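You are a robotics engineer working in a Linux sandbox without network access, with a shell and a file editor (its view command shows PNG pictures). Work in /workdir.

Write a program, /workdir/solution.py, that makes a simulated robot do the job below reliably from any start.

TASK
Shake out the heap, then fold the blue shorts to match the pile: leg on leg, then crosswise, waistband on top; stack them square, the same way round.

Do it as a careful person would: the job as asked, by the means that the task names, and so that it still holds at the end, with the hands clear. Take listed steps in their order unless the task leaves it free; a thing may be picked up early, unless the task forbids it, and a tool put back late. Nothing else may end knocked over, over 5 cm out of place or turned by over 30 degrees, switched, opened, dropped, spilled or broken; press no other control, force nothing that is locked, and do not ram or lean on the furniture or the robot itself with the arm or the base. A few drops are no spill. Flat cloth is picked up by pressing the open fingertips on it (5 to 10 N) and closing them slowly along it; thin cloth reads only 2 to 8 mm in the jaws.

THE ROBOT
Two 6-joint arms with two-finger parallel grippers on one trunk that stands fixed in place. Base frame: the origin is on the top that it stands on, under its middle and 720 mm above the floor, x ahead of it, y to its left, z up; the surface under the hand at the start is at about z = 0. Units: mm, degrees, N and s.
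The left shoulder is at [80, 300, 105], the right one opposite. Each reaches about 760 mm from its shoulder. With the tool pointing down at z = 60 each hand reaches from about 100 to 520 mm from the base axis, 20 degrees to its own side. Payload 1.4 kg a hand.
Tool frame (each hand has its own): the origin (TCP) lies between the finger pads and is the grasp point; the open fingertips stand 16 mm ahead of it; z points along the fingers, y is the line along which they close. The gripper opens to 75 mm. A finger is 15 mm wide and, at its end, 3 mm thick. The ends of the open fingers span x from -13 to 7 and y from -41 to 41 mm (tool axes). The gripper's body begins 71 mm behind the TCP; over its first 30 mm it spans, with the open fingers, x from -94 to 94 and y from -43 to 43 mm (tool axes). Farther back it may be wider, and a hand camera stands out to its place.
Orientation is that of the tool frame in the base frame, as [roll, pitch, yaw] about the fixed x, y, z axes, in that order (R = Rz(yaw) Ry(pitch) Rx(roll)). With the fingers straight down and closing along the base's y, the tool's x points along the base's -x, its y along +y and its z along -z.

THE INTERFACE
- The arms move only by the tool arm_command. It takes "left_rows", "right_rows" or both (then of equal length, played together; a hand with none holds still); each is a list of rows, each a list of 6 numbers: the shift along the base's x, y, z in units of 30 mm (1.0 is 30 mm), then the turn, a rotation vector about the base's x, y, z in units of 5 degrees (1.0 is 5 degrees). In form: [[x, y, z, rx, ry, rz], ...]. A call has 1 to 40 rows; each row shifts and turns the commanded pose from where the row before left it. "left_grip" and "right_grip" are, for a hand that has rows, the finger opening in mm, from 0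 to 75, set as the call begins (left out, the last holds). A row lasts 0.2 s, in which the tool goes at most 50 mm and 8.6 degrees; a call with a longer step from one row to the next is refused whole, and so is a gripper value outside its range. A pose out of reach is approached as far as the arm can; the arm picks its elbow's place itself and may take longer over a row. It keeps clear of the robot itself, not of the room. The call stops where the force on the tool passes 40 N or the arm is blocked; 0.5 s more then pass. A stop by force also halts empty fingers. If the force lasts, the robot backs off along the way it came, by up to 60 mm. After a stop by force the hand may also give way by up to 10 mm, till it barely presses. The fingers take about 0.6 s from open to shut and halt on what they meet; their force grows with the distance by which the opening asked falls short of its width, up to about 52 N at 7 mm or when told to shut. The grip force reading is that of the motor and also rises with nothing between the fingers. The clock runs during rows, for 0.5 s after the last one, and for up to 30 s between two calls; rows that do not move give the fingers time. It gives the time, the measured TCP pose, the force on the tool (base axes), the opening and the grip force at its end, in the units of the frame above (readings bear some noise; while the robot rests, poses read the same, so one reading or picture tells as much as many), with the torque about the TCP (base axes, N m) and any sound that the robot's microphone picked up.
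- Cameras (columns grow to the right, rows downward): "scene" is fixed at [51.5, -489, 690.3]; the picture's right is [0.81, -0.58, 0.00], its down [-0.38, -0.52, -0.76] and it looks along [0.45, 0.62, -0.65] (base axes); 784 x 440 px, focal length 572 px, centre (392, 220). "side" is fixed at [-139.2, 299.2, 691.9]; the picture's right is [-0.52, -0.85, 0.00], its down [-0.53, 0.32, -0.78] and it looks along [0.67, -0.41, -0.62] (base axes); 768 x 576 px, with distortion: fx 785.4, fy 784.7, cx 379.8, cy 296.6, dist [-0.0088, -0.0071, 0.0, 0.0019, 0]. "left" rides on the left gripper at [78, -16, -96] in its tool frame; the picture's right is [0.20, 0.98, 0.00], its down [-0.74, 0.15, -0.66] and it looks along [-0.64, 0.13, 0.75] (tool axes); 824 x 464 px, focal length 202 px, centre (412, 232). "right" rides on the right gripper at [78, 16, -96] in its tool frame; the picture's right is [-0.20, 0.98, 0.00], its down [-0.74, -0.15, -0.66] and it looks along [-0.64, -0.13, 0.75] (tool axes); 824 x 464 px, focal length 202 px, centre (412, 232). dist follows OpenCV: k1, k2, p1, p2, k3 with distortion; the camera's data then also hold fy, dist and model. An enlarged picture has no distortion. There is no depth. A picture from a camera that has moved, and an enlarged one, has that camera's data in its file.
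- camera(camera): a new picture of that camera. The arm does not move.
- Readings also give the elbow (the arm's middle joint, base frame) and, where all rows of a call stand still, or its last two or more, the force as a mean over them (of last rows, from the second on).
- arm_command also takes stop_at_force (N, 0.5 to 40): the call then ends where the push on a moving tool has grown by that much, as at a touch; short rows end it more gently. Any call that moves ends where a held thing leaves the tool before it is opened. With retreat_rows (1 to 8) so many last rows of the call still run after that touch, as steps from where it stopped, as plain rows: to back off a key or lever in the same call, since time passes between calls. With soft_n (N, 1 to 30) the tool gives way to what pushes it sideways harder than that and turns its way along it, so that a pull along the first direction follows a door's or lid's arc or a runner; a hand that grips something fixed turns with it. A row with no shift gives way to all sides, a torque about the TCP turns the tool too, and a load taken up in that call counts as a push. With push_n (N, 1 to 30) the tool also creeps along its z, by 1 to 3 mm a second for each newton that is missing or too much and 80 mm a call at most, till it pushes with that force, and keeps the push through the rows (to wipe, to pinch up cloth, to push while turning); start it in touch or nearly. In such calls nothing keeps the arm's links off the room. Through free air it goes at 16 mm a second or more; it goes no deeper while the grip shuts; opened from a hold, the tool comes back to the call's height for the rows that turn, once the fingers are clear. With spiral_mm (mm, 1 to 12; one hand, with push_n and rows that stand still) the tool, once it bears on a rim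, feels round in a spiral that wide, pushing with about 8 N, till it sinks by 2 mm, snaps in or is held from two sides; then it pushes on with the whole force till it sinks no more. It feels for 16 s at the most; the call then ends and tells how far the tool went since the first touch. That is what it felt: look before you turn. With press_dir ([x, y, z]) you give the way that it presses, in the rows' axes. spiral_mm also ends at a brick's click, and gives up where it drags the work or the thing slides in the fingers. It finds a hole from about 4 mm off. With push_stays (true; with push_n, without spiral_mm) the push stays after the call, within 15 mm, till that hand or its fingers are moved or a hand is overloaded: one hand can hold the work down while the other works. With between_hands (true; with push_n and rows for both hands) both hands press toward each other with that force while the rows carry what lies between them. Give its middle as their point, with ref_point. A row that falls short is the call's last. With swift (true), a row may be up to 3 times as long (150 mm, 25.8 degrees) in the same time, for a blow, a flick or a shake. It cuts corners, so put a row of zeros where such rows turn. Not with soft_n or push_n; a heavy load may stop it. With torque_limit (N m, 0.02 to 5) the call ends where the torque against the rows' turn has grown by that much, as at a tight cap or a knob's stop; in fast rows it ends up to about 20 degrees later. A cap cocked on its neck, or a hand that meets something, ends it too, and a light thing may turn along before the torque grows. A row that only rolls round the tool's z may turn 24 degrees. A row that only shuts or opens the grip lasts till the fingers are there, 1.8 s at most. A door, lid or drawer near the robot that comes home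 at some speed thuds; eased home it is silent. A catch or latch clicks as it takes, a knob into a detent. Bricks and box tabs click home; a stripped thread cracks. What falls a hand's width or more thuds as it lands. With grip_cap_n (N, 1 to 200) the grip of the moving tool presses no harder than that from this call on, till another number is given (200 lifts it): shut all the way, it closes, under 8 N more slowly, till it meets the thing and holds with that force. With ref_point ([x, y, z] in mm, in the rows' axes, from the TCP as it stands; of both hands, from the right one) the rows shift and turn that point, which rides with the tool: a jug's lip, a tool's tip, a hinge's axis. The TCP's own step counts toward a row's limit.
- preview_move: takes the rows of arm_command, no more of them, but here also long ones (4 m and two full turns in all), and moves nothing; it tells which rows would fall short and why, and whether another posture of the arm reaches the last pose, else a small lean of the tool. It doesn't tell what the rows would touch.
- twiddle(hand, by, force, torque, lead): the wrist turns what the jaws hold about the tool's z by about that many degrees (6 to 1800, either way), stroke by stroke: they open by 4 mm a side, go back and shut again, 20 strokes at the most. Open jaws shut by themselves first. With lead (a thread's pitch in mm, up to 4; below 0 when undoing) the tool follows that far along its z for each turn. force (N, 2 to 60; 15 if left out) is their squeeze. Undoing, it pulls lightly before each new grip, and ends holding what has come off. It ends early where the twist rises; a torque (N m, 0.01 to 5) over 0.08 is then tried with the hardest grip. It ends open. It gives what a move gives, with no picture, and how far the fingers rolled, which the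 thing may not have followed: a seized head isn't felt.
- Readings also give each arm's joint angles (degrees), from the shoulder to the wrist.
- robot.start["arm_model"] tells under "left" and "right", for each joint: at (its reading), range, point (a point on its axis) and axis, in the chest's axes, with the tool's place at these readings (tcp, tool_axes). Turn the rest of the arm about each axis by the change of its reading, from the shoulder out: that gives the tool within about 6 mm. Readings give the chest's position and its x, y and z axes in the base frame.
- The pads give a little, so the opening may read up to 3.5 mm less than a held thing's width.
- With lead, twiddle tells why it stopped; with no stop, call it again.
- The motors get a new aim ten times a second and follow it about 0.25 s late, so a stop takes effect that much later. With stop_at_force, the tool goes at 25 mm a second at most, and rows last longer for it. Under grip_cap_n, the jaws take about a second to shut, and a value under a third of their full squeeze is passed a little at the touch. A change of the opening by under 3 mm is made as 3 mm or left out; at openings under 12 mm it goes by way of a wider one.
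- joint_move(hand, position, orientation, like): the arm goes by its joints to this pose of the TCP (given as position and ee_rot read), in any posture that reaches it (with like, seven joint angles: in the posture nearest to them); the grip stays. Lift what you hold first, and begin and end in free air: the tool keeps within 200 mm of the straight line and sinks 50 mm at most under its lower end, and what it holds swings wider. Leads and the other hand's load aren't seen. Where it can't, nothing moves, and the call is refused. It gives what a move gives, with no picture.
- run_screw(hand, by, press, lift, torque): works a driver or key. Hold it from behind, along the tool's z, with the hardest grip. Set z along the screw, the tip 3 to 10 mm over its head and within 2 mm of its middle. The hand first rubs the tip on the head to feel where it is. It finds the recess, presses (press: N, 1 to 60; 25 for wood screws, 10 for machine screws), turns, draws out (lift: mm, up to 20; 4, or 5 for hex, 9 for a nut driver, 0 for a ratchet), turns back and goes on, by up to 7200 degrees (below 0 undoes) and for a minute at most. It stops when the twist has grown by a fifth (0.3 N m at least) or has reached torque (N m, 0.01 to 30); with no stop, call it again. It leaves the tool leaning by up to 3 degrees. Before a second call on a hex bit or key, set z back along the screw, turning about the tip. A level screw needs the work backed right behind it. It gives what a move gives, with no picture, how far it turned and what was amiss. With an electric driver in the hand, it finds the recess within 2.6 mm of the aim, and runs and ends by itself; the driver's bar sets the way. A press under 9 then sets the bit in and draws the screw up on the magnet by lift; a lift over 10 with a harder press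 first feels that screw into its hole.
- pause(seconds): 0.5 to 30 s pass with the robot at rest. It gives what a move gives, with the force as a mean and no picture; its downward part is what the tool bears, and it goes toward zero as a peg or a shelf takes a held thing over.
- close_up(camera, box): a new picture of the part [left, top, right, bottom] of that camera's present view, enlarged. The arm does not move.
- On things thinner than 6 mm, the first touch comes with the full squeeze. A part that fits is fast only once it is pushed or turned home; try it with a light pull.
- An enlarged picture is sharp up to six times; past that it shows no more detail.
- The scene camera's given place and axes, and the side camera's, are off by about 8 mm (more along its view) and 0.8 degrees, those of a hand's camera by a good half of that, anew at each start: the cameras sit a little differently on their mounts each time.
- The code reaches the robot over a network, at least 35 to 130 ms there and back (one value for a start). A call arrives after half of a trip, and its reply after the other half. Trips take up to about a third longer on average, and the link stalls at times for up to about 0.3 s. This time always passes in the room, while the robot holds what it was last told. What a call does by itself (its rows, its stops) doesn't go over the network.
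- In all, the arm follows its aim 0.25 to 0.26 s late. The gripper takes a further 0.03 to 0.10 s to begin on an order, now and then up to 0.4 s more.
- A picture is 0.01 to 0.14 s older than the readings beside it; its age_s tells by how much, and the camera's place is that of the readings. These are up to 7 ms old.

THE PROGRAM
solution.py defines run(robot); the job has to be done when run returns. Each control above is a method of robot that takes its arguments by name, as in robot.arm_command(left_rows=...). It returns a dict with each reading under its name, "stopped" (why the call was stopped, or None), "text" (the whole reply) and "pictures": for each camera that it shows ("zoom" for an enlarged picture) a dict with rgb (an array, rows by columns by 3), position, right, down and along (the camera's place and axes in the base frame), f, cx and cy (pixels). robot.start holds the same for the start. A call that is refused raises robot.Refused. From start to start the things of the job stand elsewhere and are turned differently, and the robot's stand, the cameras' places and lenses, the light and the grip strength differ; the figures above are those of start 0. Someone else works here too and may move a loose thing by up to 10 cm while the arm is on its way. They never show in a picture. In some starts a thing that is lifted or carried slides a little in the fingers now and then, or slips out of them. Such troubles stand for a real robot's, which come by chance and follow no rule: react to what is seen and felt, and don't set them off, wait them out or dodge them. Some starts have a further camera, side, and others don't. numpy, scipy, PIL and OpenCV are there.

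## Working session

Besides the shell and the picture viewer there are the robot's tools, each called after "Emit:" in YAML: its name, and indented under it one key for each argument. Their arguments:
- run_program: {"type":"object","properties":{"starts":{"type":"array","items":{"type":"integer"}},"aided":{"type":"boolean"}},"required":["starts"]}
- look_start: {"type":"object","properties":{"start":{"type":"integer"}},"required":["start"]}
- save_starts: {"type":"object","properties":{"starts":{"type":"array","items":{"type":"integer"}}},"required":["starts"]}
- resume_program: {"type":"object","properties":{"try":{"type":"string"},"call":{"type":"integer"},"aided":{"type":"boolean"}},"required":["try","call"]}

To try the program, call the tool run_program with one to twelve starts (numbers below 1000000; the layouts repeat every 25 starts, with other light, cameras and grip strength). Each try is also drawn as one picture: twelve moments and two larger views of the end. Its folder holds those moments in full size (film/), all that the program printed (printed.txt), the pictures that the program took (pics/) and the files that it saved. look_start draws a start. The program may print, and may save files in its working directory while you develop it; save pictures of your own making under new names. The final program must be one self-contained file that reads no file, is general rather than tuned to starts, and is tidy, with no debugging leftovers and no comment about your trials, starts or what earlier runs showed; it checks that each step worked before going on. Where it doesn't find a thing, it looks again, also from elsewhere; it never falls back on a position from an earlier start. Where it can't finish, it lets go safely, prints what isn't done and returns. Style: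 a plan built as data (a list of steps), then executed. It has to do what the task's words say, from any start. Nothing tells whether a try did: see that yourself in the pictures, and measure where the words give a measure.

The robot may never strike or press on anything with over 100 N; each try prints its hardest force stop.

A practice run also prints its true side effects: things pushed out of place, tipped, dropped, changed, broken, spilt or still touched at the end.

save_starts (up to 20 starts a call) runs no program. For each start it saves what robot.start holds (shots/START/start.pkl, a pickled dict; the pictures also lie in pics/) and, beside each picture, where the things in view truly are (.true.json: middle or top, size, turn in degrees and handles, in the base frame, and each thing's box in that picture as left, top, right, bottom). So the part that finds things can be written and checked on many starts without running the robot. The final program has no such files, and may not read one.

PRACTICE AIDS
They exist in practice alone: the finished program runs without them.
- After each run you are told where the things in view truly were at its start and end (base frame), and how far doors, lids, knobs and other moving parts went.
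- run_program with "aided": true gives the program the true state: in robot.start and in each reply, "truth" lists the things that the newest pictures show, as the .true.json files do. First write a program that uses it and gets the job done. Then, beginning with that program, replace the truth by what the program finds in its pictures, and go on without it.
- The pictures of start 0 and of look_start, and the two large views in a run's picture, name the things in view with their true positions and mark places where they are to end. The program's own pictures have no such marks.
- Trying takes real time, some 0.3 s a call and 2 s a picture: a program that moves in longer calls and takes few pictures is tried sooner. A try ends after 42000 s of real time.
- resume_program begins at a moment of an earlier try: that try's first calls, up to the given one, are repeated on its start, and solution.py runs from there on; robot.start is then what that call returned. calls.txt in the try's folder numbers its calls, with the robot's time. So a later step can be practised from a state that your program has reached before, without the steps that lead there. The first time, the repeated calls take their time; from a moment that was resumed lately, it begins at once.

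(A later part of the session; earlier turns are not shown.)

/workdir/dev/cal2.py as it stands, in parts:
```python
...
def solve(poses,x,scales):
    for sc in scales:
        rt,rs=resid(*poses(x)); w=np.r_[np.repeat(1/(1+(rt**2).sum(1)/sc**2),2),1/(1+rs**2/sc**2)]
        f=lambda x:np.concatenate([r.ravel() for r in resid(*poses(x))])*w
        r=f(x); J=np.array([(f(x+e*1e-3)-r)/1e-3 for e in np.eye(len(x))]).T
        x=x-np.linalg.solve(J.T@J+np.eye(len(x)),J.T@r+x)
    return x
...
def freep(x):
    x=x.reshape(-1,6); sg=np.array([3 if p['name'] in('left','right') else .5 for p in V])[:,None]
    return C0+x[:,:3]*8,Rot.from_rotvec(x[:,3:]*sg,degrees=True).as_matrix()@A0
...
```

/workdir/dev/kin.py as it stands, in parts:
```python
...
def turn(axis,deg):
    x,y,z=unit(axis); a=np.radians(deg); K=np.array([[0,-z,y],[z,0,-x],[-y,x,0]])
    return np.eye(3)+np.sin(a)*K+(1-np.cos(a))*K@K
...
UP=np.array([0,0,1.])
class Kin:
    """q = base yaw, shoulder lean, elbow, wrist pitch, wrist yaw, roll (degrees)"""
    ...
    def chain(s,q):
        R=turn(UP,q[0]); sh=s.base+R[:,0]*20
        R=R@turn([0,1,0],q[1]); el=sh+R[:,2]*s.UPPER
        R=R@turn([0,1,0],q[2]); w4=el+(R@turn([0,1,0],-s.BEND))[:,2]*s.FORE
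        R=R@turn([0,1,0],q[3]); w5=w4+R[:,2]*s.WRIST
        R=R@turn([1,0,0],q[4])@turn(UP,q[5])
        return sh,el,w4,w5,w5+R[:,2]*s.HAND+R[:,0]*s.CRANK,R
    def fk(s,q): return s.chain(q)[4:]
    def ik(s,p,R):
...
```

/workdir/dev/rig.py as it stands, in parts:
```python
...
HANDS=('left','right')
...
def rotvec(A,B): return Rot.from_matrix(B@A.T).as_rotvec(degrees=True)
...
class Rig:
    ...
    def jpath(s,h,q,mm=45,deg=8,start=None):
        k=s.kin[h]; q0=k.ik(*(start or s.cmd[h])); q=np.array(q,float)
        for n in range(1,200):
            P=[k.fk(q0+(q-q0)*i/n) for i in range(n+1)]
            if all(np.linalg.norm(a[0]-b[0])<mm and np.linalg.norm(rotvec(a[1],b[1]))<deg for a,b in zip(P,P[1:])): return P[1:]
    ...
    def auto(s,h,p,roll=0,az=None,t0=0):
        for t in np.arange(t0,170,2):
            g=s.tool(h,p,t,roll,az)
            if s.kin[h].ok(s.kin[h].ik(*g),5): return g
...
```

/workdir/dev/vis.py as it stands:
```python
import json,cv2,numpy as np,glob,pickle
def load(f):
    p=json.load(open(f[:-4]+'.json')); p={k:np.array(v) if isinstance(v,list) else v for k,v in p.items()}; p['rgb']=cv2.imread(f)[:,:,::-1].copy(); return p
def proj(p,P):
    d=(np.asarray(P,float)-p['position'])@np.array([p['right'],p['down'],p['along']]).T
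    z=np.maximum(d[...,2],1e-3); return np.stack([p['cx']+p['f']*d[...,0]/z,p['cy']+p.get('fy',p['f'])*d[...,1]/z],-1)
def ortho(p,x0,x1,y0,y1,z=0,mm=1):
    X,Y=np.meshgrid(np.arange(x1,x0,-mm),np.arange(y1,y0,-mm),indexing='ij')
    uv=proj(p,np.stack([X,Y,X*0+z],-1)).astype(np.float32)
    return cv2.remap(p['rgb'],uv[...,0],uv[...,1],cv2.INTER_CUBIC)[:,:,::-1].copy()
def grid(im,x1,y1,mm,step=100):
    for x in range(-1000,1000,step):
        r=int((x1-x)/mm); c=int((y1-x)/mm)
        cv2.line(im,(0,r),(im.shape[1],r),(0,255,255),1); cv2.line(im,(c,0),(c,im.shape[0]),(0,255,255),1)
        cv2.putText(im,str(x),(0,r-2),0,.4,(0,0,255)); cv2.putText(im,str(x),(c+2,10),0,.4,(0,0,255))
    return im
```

View /workdir/view/a.jpg

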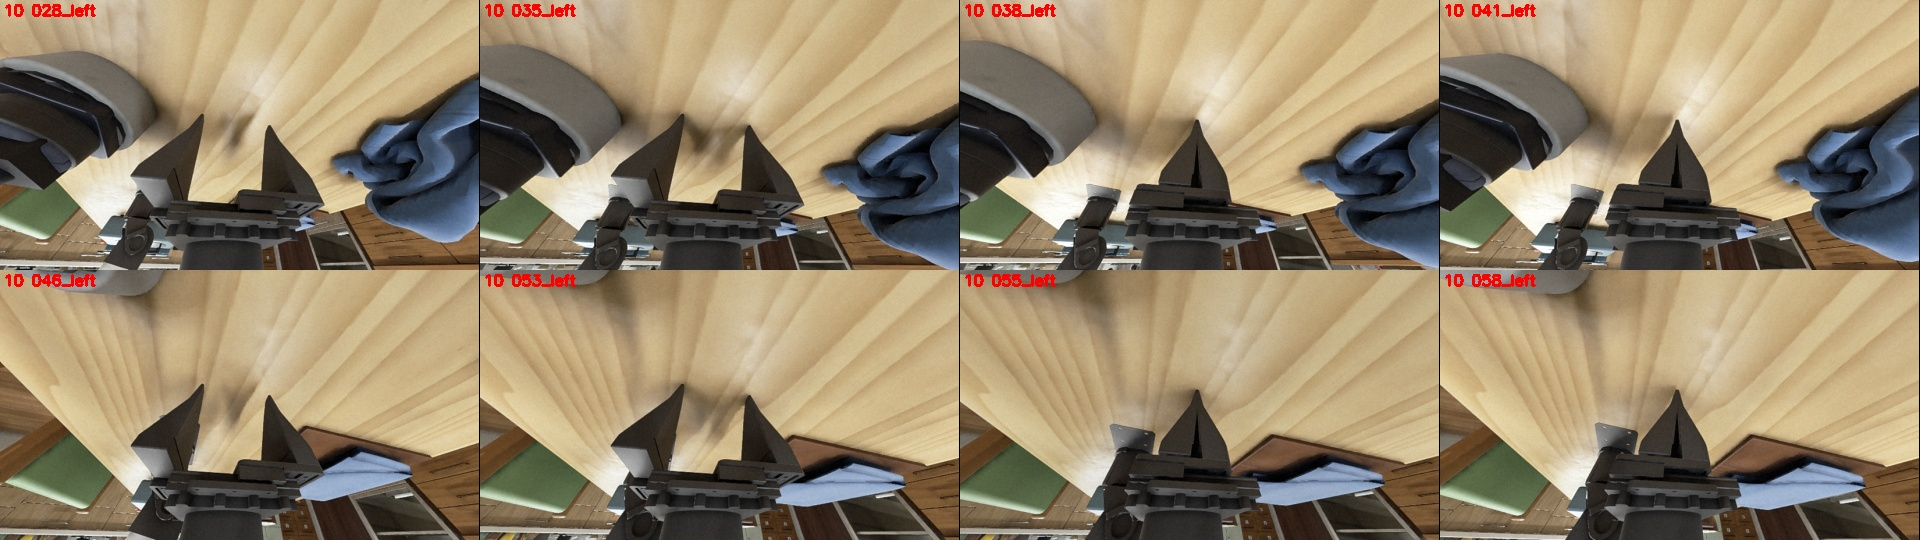

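```bash
cd /workdir; cat > solution.py <<'E'
import sys,os; sys.path.insert(0,'/workdir/dev')
from rig import *
def run(robot):
    r=Rig(robot); D=[]; s=int(os.getcwd().split('start')[-1]); rng=np.random.default_rng(s)
    for h in HANDS:
        g=r.kin[h].fk([0,0,75,80,0,0]); r.last=robot.joint_move(hand=h,position=list(g[0]),orientation=list(Rot.from_matrix(g[1]).as_euler('xyz',degrees=True))); r.cmd[h]=g
    def prev(paths):
        n=max(map(len,paths.values())); a={}
        if n>40: return
        paths={h:list(p)+[p[-1]]*(n-len(p)) for h,p in paths.items()}
        for h,P in paths.items():
            P=[r.cmd[h]]+P; a[h+'_rows']=[[float(v) for v in np.r_[(b[0]-c[0])/30,rotvec(c[1],b[1])/5]] for c,b in zip(P,P[1:])]
        try: t=robot.preview_move(**a)['text']
        except robot.Refused as e: t='refused '+str(e)
        D.append((paths,t))
    if s==0:
        for x in range(-40,240,30):
            for y in range(-250,200,50):
                h='left'; g=r.auto(h,[x,y,60]); u=r.auto(h,[300,y,120])
                if g is None or u is None: continue
                P=r.jpath(h,r.kin[h].ik(*u),150,25); P+=r.jpath(h,r.kin[h].ik(*g),40,25,start=u); P+=[(np.array([x,y,z]),g[1]) for z in (40,20,10,0,-10,-20,-40)]
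                prev({h:P})
    else:
        for i in range(220):
            c=np.array([rng.uniform(100,520),rng.uniform(-220,220),rng.choice([40,40,100,300,500])]); paths={}
            for h in HANDS:
                g=r.auto(h,c+rng.normal(0,1,3)*[110,90,8],rng.uniform(-100,100),None,rng.choice([0,0,20,40]))
                if g is not None: paths[h]=r.jpath(h,r.kin[h].ik(*g),20,25)
            if len(paths)==2: prev(paths)
    pickle.dump(D,open('D.pkl','wb'))
E
```

```text
(no output)
```

Emit:
run_program:
  starts: [0,1,2]
  aided: true

```text
start 0: the program ran to its end; ended at 14 s after 92 calls; force stops 0; side effects: none; picture: runs/009_start0/film.png
truly, at the start (base frame, mm): blue shorts middle [412.0, 127.0, 34.0], its own corners (two of the hem, then the upper outer ends) [[454.0, 108.0, 1.0], [472.0, 237.0, 1.0], [370.0, 257.0, 5.0], [314.0, 117.0, 2.0]], the middle of its top edge [407.0, 205.0, 1.0], 18% lying open; folded shorts middle [438.0, -299.0, 34.0], turned 93.0 degrees; folded shorts middle [457.0, -297.0, 18.0], turned 91.0 degrees; clothes board middle [443.0, -302.0, 5.0], turned 92.0 degrees
truly, at the end (base frame, mm): blue shorts middle [412.0, 127.0, 34.0], its own corners (two of the hem, then the upper outer ends) [[454.0, 108.0, 1.0], [472.0, 237.0, 1.0], [370.0, 257.0, 5.0], [314.0, 117.0, 2.0]], the middle of its top edge [407.0, 205.0, 1.0], 18% lying open; folded shorts middle [438.0, -299.0, 34.0], turned 93.0 degrees; folded shorts middle [457.0, -297.0, 18.0], turned 91.0 degrees; clothes board middle [443.0, -302.0, 5.0], turned 92.0 degrees

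start 1: the program ran to its end; ended at 43 s after 176 calls; force stops 0; side effects: none; picture: runs/009_start1/film.png
truly, at the start (base frame, mm): blue shorts middle [326.0, 227.0, 34.0], its own corners (two of the hem, then the upper outer ends) [[363.0, 198.0, 1.0], [409.0, 320.0, 1.0], [314.0, 362.0, 5.0], [229.0, 239.0, 2.0]], the middle of its top edge [339.0, 304.0, 1.0], 18% lying open; folded shorts middle [329.0, -240.0, 34.0], turned 92.0 degrees; folded shorts middle [348.0, -238.0, 18.0], turned 90.0 degrees; clothes board middle [333.0, -244.0, 5.0], turned 91.0 degrees; clay pot middle [350.0, -680.0, 43.0], turned 90.0 degrees
truly, at the end (base frame, mm): blue shorts middle [326.0, 227.0, 34.0], its own corners (two of the hem, then the upper outer ends) [[363.0, 198.0, 1.0], [409.0, 320.0, 1.0], [314.0, 362.0, 5.0], [229.0, 239.0, 2.0]], the middle of its top edge [339.0, 304.0, 1.0], 18% lying open; folded shorts middle [329.0, -240.0, 34.0], turned 92.0 degrees; folded shorts middle [348.0, -238.0, 18.0], turned 90.0 degrees; clothes board middle [333.0, -244.0, 5.0], turned 91.0 degrees; clay pot middle [350.0, -680.0, 43.0], turned 90.0 degrees

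start 2: the program ran to its end; ended at 49 s after 187 calls; force stops 0; side effects: none; picture: runs/009_start2/film.png
truly, at the start (base frame, mm): blue shorts middle [334.0, 230.0, 34.0], its own corners (two of the hem, then the upper outer ends) [[379.0, 217.0, 1.0], [376.0, 347.0, 1.0], [272.0, 351.0, 5.0], [239.0, 205.0, 2.0]], the middle of its top edge [317.0, 306.0, 1.0], 18% lying open; folded shorts middle [357.0, -284.0, 34.0], turned 90.0 degrees; folded shorts middle [376.0, -281.0, 18.0], turned 88.0 degrees; clothes board middle [361.0, -287.0, 5.0], turned 89.0 degrees; clay pot middle [350.0, -680.0, 43.0], turned 90.0 degrees
truly, at the end (base frame, mm): blue shorts middle [334.0, 230.0, 34.0], its own corners (two of the hem, then the upper outer ends) [[379.0, 217.0, 1.0], [376.0, 347.0, 1.0], [272.0, 351.0, 5.0], [239.0, 205.0, 2.0]], the middle of its top edge [317.0, 306.0, 1.0], 18% lying open; folded shorts middle [357.0, -284.0, 34.0], turned 90.0 degrees; folded shorts middle [376.0, -281.0, 18.0], turned 88.0 degrees; clothes board middle [361.0, -287.0, 5.0], turned 89.0 degrees; clay pot middle [350.0, -680.0, 43.0], turned 90.0 degrees
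```

```bash
cd /workdir; cat > dev/m.py <<'E'
import sys,pickle,glob,re,collections; sys.path.insert(0,'dev')
from rig import *
D=pickle.load(open('runs/009_start0/D.pkl','rb')); G={}
for p,t in D:
    e=p['left'][-1][0]; m=re.search(r'\(row (\d+): ([^;]*)',t)
    G[int(e[0]),int(e[1])]='ok' if not m else m[2].split()[-1][:3]+':%d,%d,%d'%tuple(p['left'][int(m[1])-1][0])
for x in sorted({k[0] for k in G}): print(x,' '.join(G.get((x,y),'-') for y in range(-250,200,50)))
D=sum([pickle.load(open(f'runs/009_start{s}/D.pkl','rb')) for s in (1,2)],[])
print(collections.Counter(tuple(re.findall(r'\(row \d+: ([^;]*)',t)) for p,t in D)); print([t for p,t in D][:4])
E
python3 dev/m.py
```

```text
-40 arm:265,-259,113 arm:161,-228,94 arm:125,-182,87 bod:-9,-112,65 bod:-10,-64,65 bod:19,-30,72 bod:70,-1,83 bod:66,41,84 bod:48,84,83
-10 arm:265,-259,112 arm:159,-224,90 arm:123,-176,84 bod:-10,-100,59 bod:-10,-49,60 bod:50,-28,74 bod:71,10,80 bod:66,55,81 bod:51,101,80
20 arm:264,-258,111 arm:156,-220,87 arm:120,-171,79 bod:20,-100,40 bod:19,-49,60 bod:50,-14,68 bod:72,23,75 bod:43,83,68 bod:20,150,40
50 arm:263,-257,110 arm:154,-216,82 arm:117,-164,74 bod:50,-100,0 bod:50,-50,59 bod:77,-12,68 bod:76,36,68 bod:50,100,59 bod:50,150,40
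80 arm:262,-256,108 arm:150,-211,77 arm:109,-156,67 bod:80,-100,0 bod:80,-50,10 bod:80,0,60 bod:80,50,40 bod:80,100,40 bod:80,150,40
110 arm:267,-255,108 arm:140,-205,68 arm:110,-149,59 bod:110,-100,0 ok bod:110,0,0 ok ok bod:110,150,20
140 arm:267,-254,107 arm:140,-200,60 arm:140,-150,20 ok ok ok ok ok bod:140,150,-40
170 arm:267,-253,103 arm:170,-200,20 ok ok ok ok ok ok ok
200 arm:266,-252,99 ok ok ok ok ok ok ok ok
230 arm:253,-251,79 ok ok ok ok ok ok ok ok
Counter({(): 167, ('the arm would meet the other arm',): 109, ('the arm would meet the other arm', 'the arm would meet the other arm'): 60, ("the arm would meet the robot's body",): 17, ("the arm would meet the robot's body", 'the arm would meet the other arm'): 3, ('the arm would meet the other arm', "the arm would meet the robot's body"): 2, ("the arm would meet the robot's body", "the arm would meet the robot's body"): 1})
["left hand would fall short: row 16 (row 16: the arm would meet the robot's body; short by 13.0 mm and 3.0 degrees; no clear posture reaches the last pose from here; it does with the tool turned by [-4.0, 15.0, 0.0] degrees about the base axes)", 'right hand would fall short: row 31 (row 31: the arm would meet the other arm; short by 21.0 mm and 2.0 degrees; another posture of the arm reaches the last pose)', 'every row is in reach', 'every row is in reach']
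```

```bash
cd /workdir; cat > dev/m.py <<'E'
import sys,pickle,glob,re,collections; sys.path.insert(0,'dev')
from rig import *
from scipy.optimize import minimize
D=sum([pickle.load(open(f'runs/009_start{s}/D.pkl','rb')) for s in (0,1,2)],[])
K={h:Kin(h) for h in HANDS}
def balls(h,g):
    k=K[h]; q=k.ik(*g); sh,el,w4,w5,p,R=k.chain(q); a5=turn(UP,q[0])@turn([0,1,0],q[1]+q[2]+q[3])[:,0]
    L=lambda a,b,t:a+(b-a)*t
    return np.array([k.base-UP*70,sh,L(sh,el,.33),L(sh,el,.66),el,L(el,w4,.25),L(el,w4,.5),L(el,w4,.75),w4,w5,w5-a5*50,w5+R[:,2]*50]+[p+R@v for v in ([-40,30,-75],[-40,-30,-75],[-25,30,-35],[-25,-30,-35],[0,35,5],[0,-35,5],[78,-16*k.sign,-96],[25,-8*k.sign,-90])])
r0=np.array([45,45,35,35,45,35,35,35,40,35,35,35,35,35,20,20,10,10,22,12.])
neg=[];pos=[];bneg=[];bpos=[]
for p,t in D:
    if 'right' not in p: p['right']=[K['right'].fk([0,0,75,80,0,0])]*len(p['left'])
    m=sorted((int(b),a,c) for a,b,c in re.findall(r'(left|right) hand would[^(]*\(row (\d+): ([^;]*)',t)); n=m[0][0]-1 if m else len(p['left'])
    for i in range(max(0,n-4),min(n+1,len(p['left']))):
        try: B={h:balls(h,p[h][i]) for h in HANDS}
        except: continue
        d=np.linalg.norm(B['left'][:,None]-B['right'][None],axis=2)
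        if i<n: neg.append(d); bneg+=list(B.values())
        elif 'other' in m[0][2]: pos.append(d)
        else: bpos.append(B[m[0][1]])
neg=np.array(neg);pos=np.array(pos)
cl=lambda d,r:(d-r[:,None]-r[None]).min((1,2))
print('ok',np.percentile(cl(neg,r0),[0,1,5,10,20]),'hit',np.percentile(cl(pos,r0),[5,20,50,80,90,95,99,100]))
for x0 in (0,-10,-20,-40):
    f=lambda B:(np.hypot(np.array(B)[...,0]-x0,np.array(B)[...,1])-r0).min(1)
    print(x0,np.sort(f(bneg))[:8],np.percentile(f(bpos),[10,30,50,70,80,90]))
for B in bpos:
    if f([B])[0]>90: print(B[16:18].mean(0).round(),(np.linalg.norm(B[9:,None]-B[None,:4],axis=2)-r0[9:,None]-r0[None,:4]).min().round(),B[18].round(),end='; ')
print(np.sort([(np.linalg.norm(B[9:,None]-B[None,:4],axis=2)-r0[9:,None]-r0[None,:4]).min() for B in bneg])[:8])
E
python3 dev/m.py; cat > dev/m2.py <<'E'
import sys; sys.argv=['','runs/005_start25']; sys.path.insert(0,'dev')
from cal2 import *
x=solve(freep,np.zeros(6*len(V)),[40,30,20,15,10,7,5,3,3,2,2,2,1.5,1.5]); C,A=freep(x); ims=[]
for n,v in enumerate(V):
    if v['f_'][:3] not in('006','013','016','017','019','020','023','007','014'): continue
    p=load(run+'/pics/'+v['f_']); p['position']=C[n]; p['right'],p['down'],p['along']=A[n].T
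    if v['name']!='scene': cv2.fillPoly(p['rgb'],[np.array([[345,180],[480,180],[625,300],[560,464],[265,464],[200,300]])],(0,0,0))
    o=ortho(p,-350,750,-1000,550,0,1.3).astype(float); o[o.sum(2)==0]=np.nan; ims.append(o)
cv2.imwrite('view/a.jpg',grid(np.nan_to_num(np.nanmedian(ims,0)).astype(np.uint8),750,550,1.3))
E
python3 dev/m2.py 2>/dev/null
```

```text
ok [-60.3 -43.1 -24.3  -9.3  10.1] hit [-39.4 -21.7   0.3  15.2  22.4  27.7  36.6  60.1]
0 [-19.1 -19.1 -19.1 -19.1  -9.4  -8.6  -7.4  -3.5] [ -4.    9.1  19.4  45.6  89.8 172.3]
-10 [-15.9 -15.9 -15.9 -15.9 -15.4  -6.4  -2.    2.2] [  2.7  15.1  27.7  54.1  93.8 177.9]
-20 [-16.   -9.   -9.   -9.   -9.   -8.6   1.1   6. ] [  8.7  24.4  36.4  63.2 100.5 179.5]
-40 [-4.3 -3.3  8.6  8.6  8.6  8.6 13.1 19.9] [ 26.1  41.6  55.3  81.7 111.9 183.8]
[ 80. 150.  35.] -3.0 [ 54. 225. 136.]; [ 110. -100.   -5.] 173.0 [ 84. -25.  96.]; [110.  -0.  -5.] 138.0 [81. 74. 96.]; [110. 150.  15.] -4.0 [ 70. 219. 116.]; [140. 150. -45.] 22.0 [ 89. 211.  56.]; [172. 280.  39.] 15.0 [137. 351. 140.]; [ 124. -170.   46.] 35.0 [ 170. -239.  145.]; [127. 212. 137.] -5.0 [ 27. 277. 185.]; [ 146. -171.   34.] 15.0 [ 147. -275.  111.]; [ 158. -184.   73.] -3.0 [  47. -234.  117.]; [187. 258.  95.] -9.0 [ 79. 279. 162.]; [ 175. -256.  127.] -8.0 [  73. -306.  188.]; [211. 406.  59.] -3.0 [133. 329. 127.]; [  71. -148.   45.] 35.0 [  -8. -136.  145.]; [-3.  -3.  -3.  -3.   0.6  0.9  2.1  2.1]
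```

View /workdir/view/a.jpg

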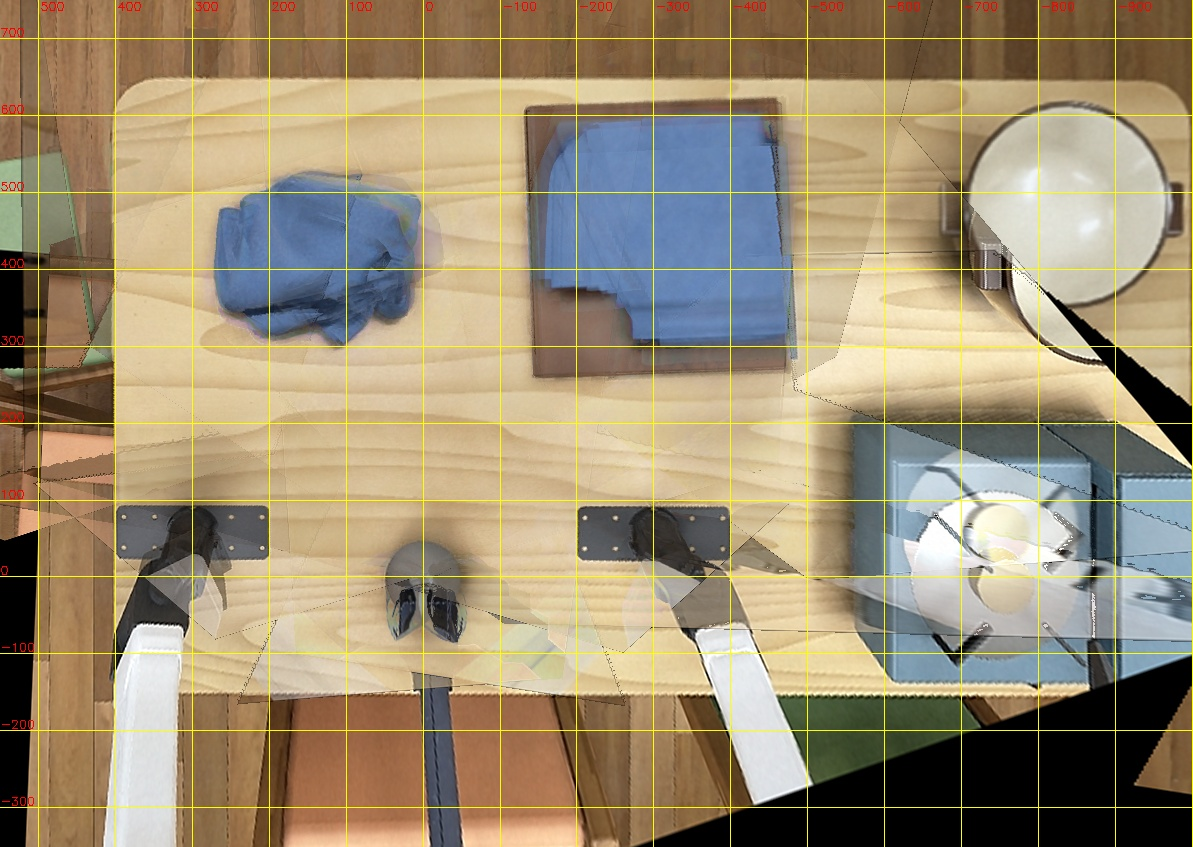

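```bash
cd /workdir && ls && ls dev runs | head -80 && cat dev/kin.py && cat dev/rig.py && cat dev/m.py && cat solution.py
```

```text
dev
pics
runs
shots
solution.py
start0
view
dev:
__pycache__
cal1.py
cal2.py
kin.py
looksearch.py
m.py
m2.py
rig.py
sheet.py
survey.py
survey2.py
vis.py

runs:
003_start0
004_start13
004_start22
004_start25
005_start15
005_start25
006_start10
006_start12
006_start14
006_start15
006_start16
006_start20
006_start25
006_start3
006_start30
006_start33
006_start5
006_start9
007_start10
008_start23
009_start0
009_start1
009_start2
import numpy as np
from scipy.spatial.transform import Rotation as Rot
def unit(v):
    v=np.asarray(v,float); return v/max(np.linalg.norm(v),1e-9)
def turn(axis,deg):
    x,y,z=unit(axis); a=np.radians(deg); K=np.array([[0,-z,y],[z,0,-x],[-y,x,0]])
    return np.eye(3)+np.sin(a)*K+(1-np.cos(a))*K@K
def wrap(a): return (a+180)%360-180
UP=np.array([0,0,1.])
class Kin:
    """q = base yaw, shoulder lean, elbow, wrist pitch, wrist yaw, roll (degrees)"""
    UPPER,FORE,WRIST,HAND,CRANK,BEND=264.,252.25,74.0,166.2,43.95,13.76
    LO=np.array([-148,-88,2,-88,-88,-118.]); HI=np.array([148,118,175,88,88,118.])
    def __init__(s,hand):
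        s.sign=1 if hand=='left' else -1
        s.base=np.array([60.,300*s.sign,105.])
    def chain(s,q):
        R=turn(UP,q[0]); sh=s.base+R[:,0]*20
        R=R@turn([0,1,0],q[1]); el=sh+R[:,2]*s.UPPER
        R=R@turn([0,1,0],q[2]); w4=el+(R@turn([0,1,0],-s.BEND))[:,2]*s.FORE
        R=R@turn([0,1,0],q[3]); w5=w4+R[:,2]*s.WRIST
        R=R@turn([1,0,0],q[4])@turn(UP,q[5])
        return sh,el,w4,w5,w5+R[:,2]*s.HAND+R[:,0]*s.CRANK,R
    def fk(s,q): return s.chain(q)[4:]
    def ik(s,p,R):
        w5=p-R[:,2]*s.HAND-R[:,0]*s.CRANK-s.base
        q0=np.degrees(np.arctan2(w5[1],w5[0])); B=turn(UP,q0)
        L=B.T@R; w5=B.T@w5; z=L[:,2]
        pitch=np.degrees(np.arctan2(z[0],z[2])); q4=-np.degrees(np.arcsin(np.clip(z[1],-1,1)))
        M=(turn([0,1,0],pitch)@turn([1,0,0],q4)).T@L; q5=np.degrees(np.arctan2(M[1,0],M[0,0]))
        r=w5[0]-20-s.WRIST*np.sin(np.radians(pitch)); h=w5[2]-s.WRIST*np.cos(np.radians(pitch))
        c=(r*r+h*h-s.UPPER**2-s.FORE**2)/(2*s.UPPER*s.FORE)
        if abs(c)>1: return None
        e=np.arccos(c); q1=np.degrees(np.arctan2(r,h)-np.arctan2(s.FORE*np.sin(e),s.UPPER+s.FORE*np.cos(e)))
        q2=np.degrees(e)+s.BEND
        return np.array([q0,q1,q2,wrap(pitch-q1-q2),q4,q5])
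    def ok(s,q,m=3): return q is not None and np.all(q>s.LO+m) and np.all(q<s.HI-m) and q[2]>s.BEND+12
if __name__=='__main__':
    np.set_printoptions(suppress=True,precision=1)
    for h,p,e,j in [('left',[397.7,293.4,112.3],[-179.3,-.5,-179.8],[0.7, 25.0, 0.0, 77.0, 78.5, 89.3, 0.9]),('right',[398.4,-294,120.7],[179.2,-1.1,179.5],[0.5, 26.0, 0.0, 73.8, 81.4, 89.2, 1.0]),('left',[460.1,286.8,38.2],[-177.8,60.6,-178.5],[2.1, 2.3, 0.0, 145.3, -28.2, 90.9, 1.8])]:
        k=Kin(h); R=Rot.from_euler('xyz',e,degrees=True).as_matrix(); q=k.ik(np.array(p),R); print(q,j,k.fk(q)[0])
import time,pickle
from kin import *
np.set_printoptions(suppress=True,precision=1,linewidth=200)
HANDS=('left','right')
import builtins,re
def log(*a):
    with open('log.txt','a') as f: builtins.print(*a,file=f)
def rotvec(A,B): return Rot.from_matrix(B@A.T).as_rotvec(degrees=True)
def between(a,b,t): return a[0]+(b[0]-a[0])*t, Rot.from_rotvec(rotvec(a[1],b[1])*t,degrees=True).as_matrix()@a[1]
class Rig:
    def __init__(s,robot,cmd=None):
        s.robot=robot; s.last=robot.start; s.kin={h:Kin(h) for h in HANDS}; s.cmd=cmd or {h:s.pose(h) for h in HANDS}; s.t0=time.time(); s.n=0; s.truth=robot.start.get('truth'); s.log=[]
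    def pose(s,h): return np.array(s.last[h+'_position']),Rot.from_euler('xyz',s.last[h+'_ee_rot'],degrees=True).as_matrix()
    def play(s,paths,grip=None,**kw):
        n=max(map(len,paths.values())); paths={h:list(p)+[p[-1]]*(n-len(p)) for h,p in paths.items()}
        for i in range(0,n,40):
            a=dict(kw)
            for h,path in paths.items():
                rows=[]
                for p,R in path[i:i+40]:
                    rows.append([float(v) for v in np.r_[(p-s.cmd[h][0])/30,rotvec(s.cmd[h][1],R)/5]]); s.cmd[h]=(np.array(p,float),R)
                a[h+'_rows']=rows
                if grip is not None: a[h+'_grip']=grip[h] if isinstance(grip,dict) else grip
            r=s.last=s.robot.arm_command(**a); s.n+=1
            extra=[l for l in r['text'].split('\n') if not l.startswith(('time_s','left_','right_','chest','left joints','right joints'))]
            log(f"#{s.n} t={r['time_s']} real={time.time()-s.t0:.0f}",kw,'grip',grip,'STOP '+str(r['stopped']) if r['stopped'] else '',extra)
            for h in paths:
                log('    ',h,'cmd',s.cmd[h][0],'err',s.pose(h)[0]-s.cmd[h][0],rotvec(s.cmd[h][1],s.pose(h)[1]),'F',r[h+'_wrist_force'],'w',r[h+'_grip_width'],r[h+'_gripper_force'])
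            if r['stopped'] or 'out of reach' in r['text']:
                for h in paths: s.cmd[h]=s.pose(h)
                return False
        return True
    def jpath(s,h,q,mm=45,deg=8,start=None):
        k=s.kin[h]; q0=k.ik(*(start or s.cmd[h])); q=np.array(q,float)
        for n in range(1,200):
            P=[k.fk(q0+(q-q0)*i/n) for i in range(n+1)]
            if all(np.linalg.norm(a[0]-b[0])<mm and np.linalg.norm(rotvec(a[1],b[1]))<deg for a,b in zip(P,P[1:])): return P[1:]
    def joints(s,qs,mm=45,deg=8,**kw): return s.play({h:s.jpath(h,q,mm,deg) for h,q in qs.items()},**kw)
    def line(s,goals,mm=40,deg=8,**kw):
        n=int(max(max(np.linalg.norm(g[0]-s.cmd[h][0])/mm,np.linalg.norm(rotvec(s.cmd[h][1],g[1]))/deg) for h,g in goals.items()))+1
        return s.play({h:[between(s.cmd[h],g,(i+1)/n) for i in range(n)] for h,g in goals.items()},**kw)
    def hold(s,hs,n,**kw): return s.play({h:[s.cmd[h]]*n for h in hs},**kw)
    def shot(s,c,box=None):
        r=s.robot.camera(camera=c) if box is None else s.robot.close_up(camera=c,box=box); s.n+=1
        if r.get('truth'): s.truth=r['truth']
        p=dict(r['pictures'][c if box is None else 'zoom']); p['name']=c
        s.log.append((s.n,c,{k:v for k,v in s.last.items() if k!='pictures'},s.truth,dict(s.cmd))); pickle.dump(s.log,open('log.pkl','wb'))
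        log('#',s.n,'shot',c,box,[(t['own_corners'],t['neck'],t['lies_open']) for t in (r.get('truth') or []) if t['name']=='blue shorts'])
        return p
    def tool(s,h,p,tilt,roll=0,az=None):
        p=np.array(p,float)
        if az is None: d=p-s.kin[h].base; az=np.degrees(np.arctan2(d[1],d[0]))
        return p,turn(UP,az)@turn([0,1,0],180-tilt)@turn(UP,roll)
    def auto(s,h,p,roll=0,az=None,t0=0):
        for t in np.arange(t0,170,2):
            g=s.tool(h,p,t,roll,az)
            if s.kin[h].ok(s.kin[h].ik(*g),5): return g
    def orient(s,h,p,ang,maxtilt=38):
        """tool whose jaws close along the level direction ang, least leaning"""
        best=None; k=s.kin[h]
        c=sorted((abs(t)+1.5*abs(d),t,d) for t in range(-50,maxtilt+1,4) for d in range(-90,91,10))
        for cost,t,d in c:
            if best and cost>best[0]: break
            for sg in (90,-90):
                R=turn(UP,ang+d+sg)@turn([0,1,0],180-t); q=k.ik(p,R)
                if k.ok(q,5) and k.ok(k.ik(p+UP*50,R),2):
                    cc=cost+abs(q[5])*.1
                    if not best or cc<best[0]: best=(cc,R,t,d)
        log('orient',h,p,ang,best and best[2:]); return best[1]
    def pinch(s,spots,opening=60,force=6,cap=None):
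        G={}
        for h,(p,ang) in spots.items():
            p=np.array([p[0],p[1],16.]); R=s.orient(h,p,ang); G[h]=(np.array([p[0],p[1],0])-R[:,2]*16,R)
        assert s.joints({h:s.kin[h].ik(g[0]+UP*50,g[1]) for h,g in G.items()},grip=opening)
        s.line({h:(g[0]+UP*0,g[1]) for h,g in G.items()},mm=20)
        s.hold(G,5,push_n=force,press_dir=[0,0,-1])
        s.hold(G,5,push_n=force,press_dir=[0,0,-1],grip=0,**({'grip_cap_n':cap} if cap else {}))
        if cap: s.hold(G,1,grip=0,grip_cap_n=200)
        for h in G: s.shot(h)
        s.line({h:(g[0]+UP*50,g[1]) for h,g in G.items()},mm=25)
    def goto(s,goals,**kw): return s.joints({h:s.kin[h].ik(*g) for h,g in goals.items()},**kw)
    def carry(s,ways,az,roll,mm=40,t0=0,**kw):
        """ways: hand -> points; positions in straight legs, lean chosen per row"""
        paths={h:[] for h in ways}; cur={h:s.cmd[h] for h in ways}
        for j in range(len(next(iter(ways.values())))):
            n=int(max(np.linalg.norm(np.array(ways[h][j])-cur[h][0]) for h in ways)/mm)+1; st={h:cur[h][0] for h in ways}
            for i in range(n):
                g={h:s.auto(h,st[h]+(np.array(ways[h][j])-st[h])*(i+1)/n,roll[h],az[h],t0) for h in ways}
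                m=int(max(np.linalg.norm(rotvec(cur[h][1],g[h][1])) for h in ways)/(25 if kw.get('swift') else 8.4))+1
                for h in ways: paths[h]+=[between(cur[h],g[h],(a+1)/m) for a in range(m)]
                cur=g
        return s.play(paths,**kw)
    def shorts(s): return [t for t in s.truth if t['name']=='blue shorts'][0]
import sys,pickle,glob,re,collections; sys.path.insert(0,'dev')
from rig import *
from scipy.optimize import minimize
D=sum([pickle.load(open(f'runs/009_start{s}/D.pkl','rb')) for s in (0,1,2)],[])
K={h:Kin(h) for h in HANDS}
def balls(h,g):
    k=K[h]; q=k.ik(*g); sh,el,w4,w5,p,R=k.chain(q); a5=turn(UP,q[0])@turn([0,1,0],q[1]+q[2]+q[3])[:,0]
    L=lambda a,b,t:a+(b-a)*t
    return np.array([k.base-UP*70,sh,L(sh,el,.33),L(sh,el,.66),el,L(el,w4,.25),L(el,w4,.5),L(el,w4,.75),w4,w5,w5-a5*50,w5+R[:,2]*50]+[p+R@v for v in ([-40,30,-75],[-40,-30,-75],[-25,30,-35],[-25,-30,-35],[0,35,5],[0,-35,5],[78,-16*k.sign,-96],[25,-8*k.sign,-90])])
r0=np.array([45,45,35,35,45,35,35,35,40,35,35,35,35,35,20,20,10,10,22,12.])
neg=[];pos=[];bneg=[];bpos=[]
for p,t in D:
    if 'right' not in p: p['right']=[K['right'].fk([0,0,75,80,0,0])]*len(p['left'])
    m=sorted((int(b),a,c) for a,b,c in re.findall(r'(left|right) hand would[^(]*\(row (\d+): ([^;]*)',t)); n=m[0][0]-1 if m else len(p['left'])
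    for i in range(max(0,n-4),min(n+1,len(p['left']))):
        try: B={h:balls(h,p[h][i]) for h in HANDS}
        except: continue
        d=np.linalg.norm(B['left'][:,None]-B['right'][None],axis=2)
        if i<n: neg.append(d); bneg+=list(B.values())
        elif 'other' in m[0][2]: pos.append(d)
        else: bpos.append(B[m[0][1]])
neg=np.array(neg);pos=np.array(pos)
cl=lambda d,r:(d-r[:,None]-r[None]).min((1,2))
print('ok',np.percentile(cl(neg,r0),[0,1,5,10,20]),'hit',np.percentile(cl(pos,r0),[5,20,50,80,90,95,99,100]))
for x0 in (0,-10,-20,-40):
    f=lambda B:(np.hypot(np.array(B)[...,0]-x0,np.array(B)[...,1])-r0).min(1)
    print(x0,np.sort(f(bneg))[:8],np.percentile(f(bpos),[10,30,50,70,80,90]))
for B in bpos:
    if f([B])[0]>90: print(B[16:18].mean(0).round(),(np.linalg.norm(B[9:,None]-B[None,:4],axis=2)-r0[9:,None]-r0[None,:4]).min().round(),B[18].round(),end='; ')
print(np.sort([(np.linalg.norm(B[9:,None]-B[None,:4],axis=2)-r0[9:,None]-r0[None,:4]).min() for B in bneg])[:8])
import sys,os; sys.path.insert(0,'/workdir/dev')
from rig import *
def run(robot):
    r=Rig(robot); D=[]; s=int(os.getcwd().split('start')[-1]); rng=np.random.default_rng(s)
    for h in HANDS:
        g=r.kin[h].fk([0,0,75,80,0,0]); r.last=robot.joint_move(hand=h,position=list(g[0]),orientation=list(Rot.from_matrix(g[1]).as_euler('xyz',degrees=True))); r.cmd[h]=g
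    def prev(paths):
        n=max(map(len,paths.values())); a={}
        if n>40: return
        paths={h:list(p)+[p[-1]]*(n-len(p)) for h,p in paths.items()}
        for h,P in paths.items():
            P=[r.cmd[h]]+P; a[h+'_rows']=[[float(v) for v in np.r_[(b[0]-c[0])/30,rotvec(c[1],b[1])/5]] for c,b in zip(P,P[1:])]
        try: t=robot.preview_move(**a)['text']
        except robot.Refused as e: t='refused '+str(e)
        D.append((paths,t))
    if s==0:
        for x in range(-40,240,30):
            for y in range(-250,200,50):
                h='left'; g=r.auto(h,[x,y,60]); u=r.auto(h,[300,y,120])
                if g is None or u is None: continue
                P=r.jpath(h,r.kin[h].ik(*u),150,25); P+=r.jpath(h,r.kin[h].ik(*g),40,25,start=u); P+=[(np.array([x,y,z]),g[1]) for z in (40,20,10,0,-10,-20,-40)]
                prev({h:P})
    else:
        for i in range(220):
            c=np.array([rng.uniform(100,520),rng.uniform(-220,220),rng.choice([40,40,100,300,500])]); paths={}
            for h in HANDS:
                g=r.auto(h,c+rng.normal(0,1,3)*[110,90,8],rng.uniform(-100,100),None,rng.choice([0,0,20,40]))
                if g is not None: paths[h]=r.jpath(h,r.kin[h].ik(*g),20,25)
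            if len(paths)==2: prev(paths)
    pickle.dump(D,open('D.pkl','wb'))
```

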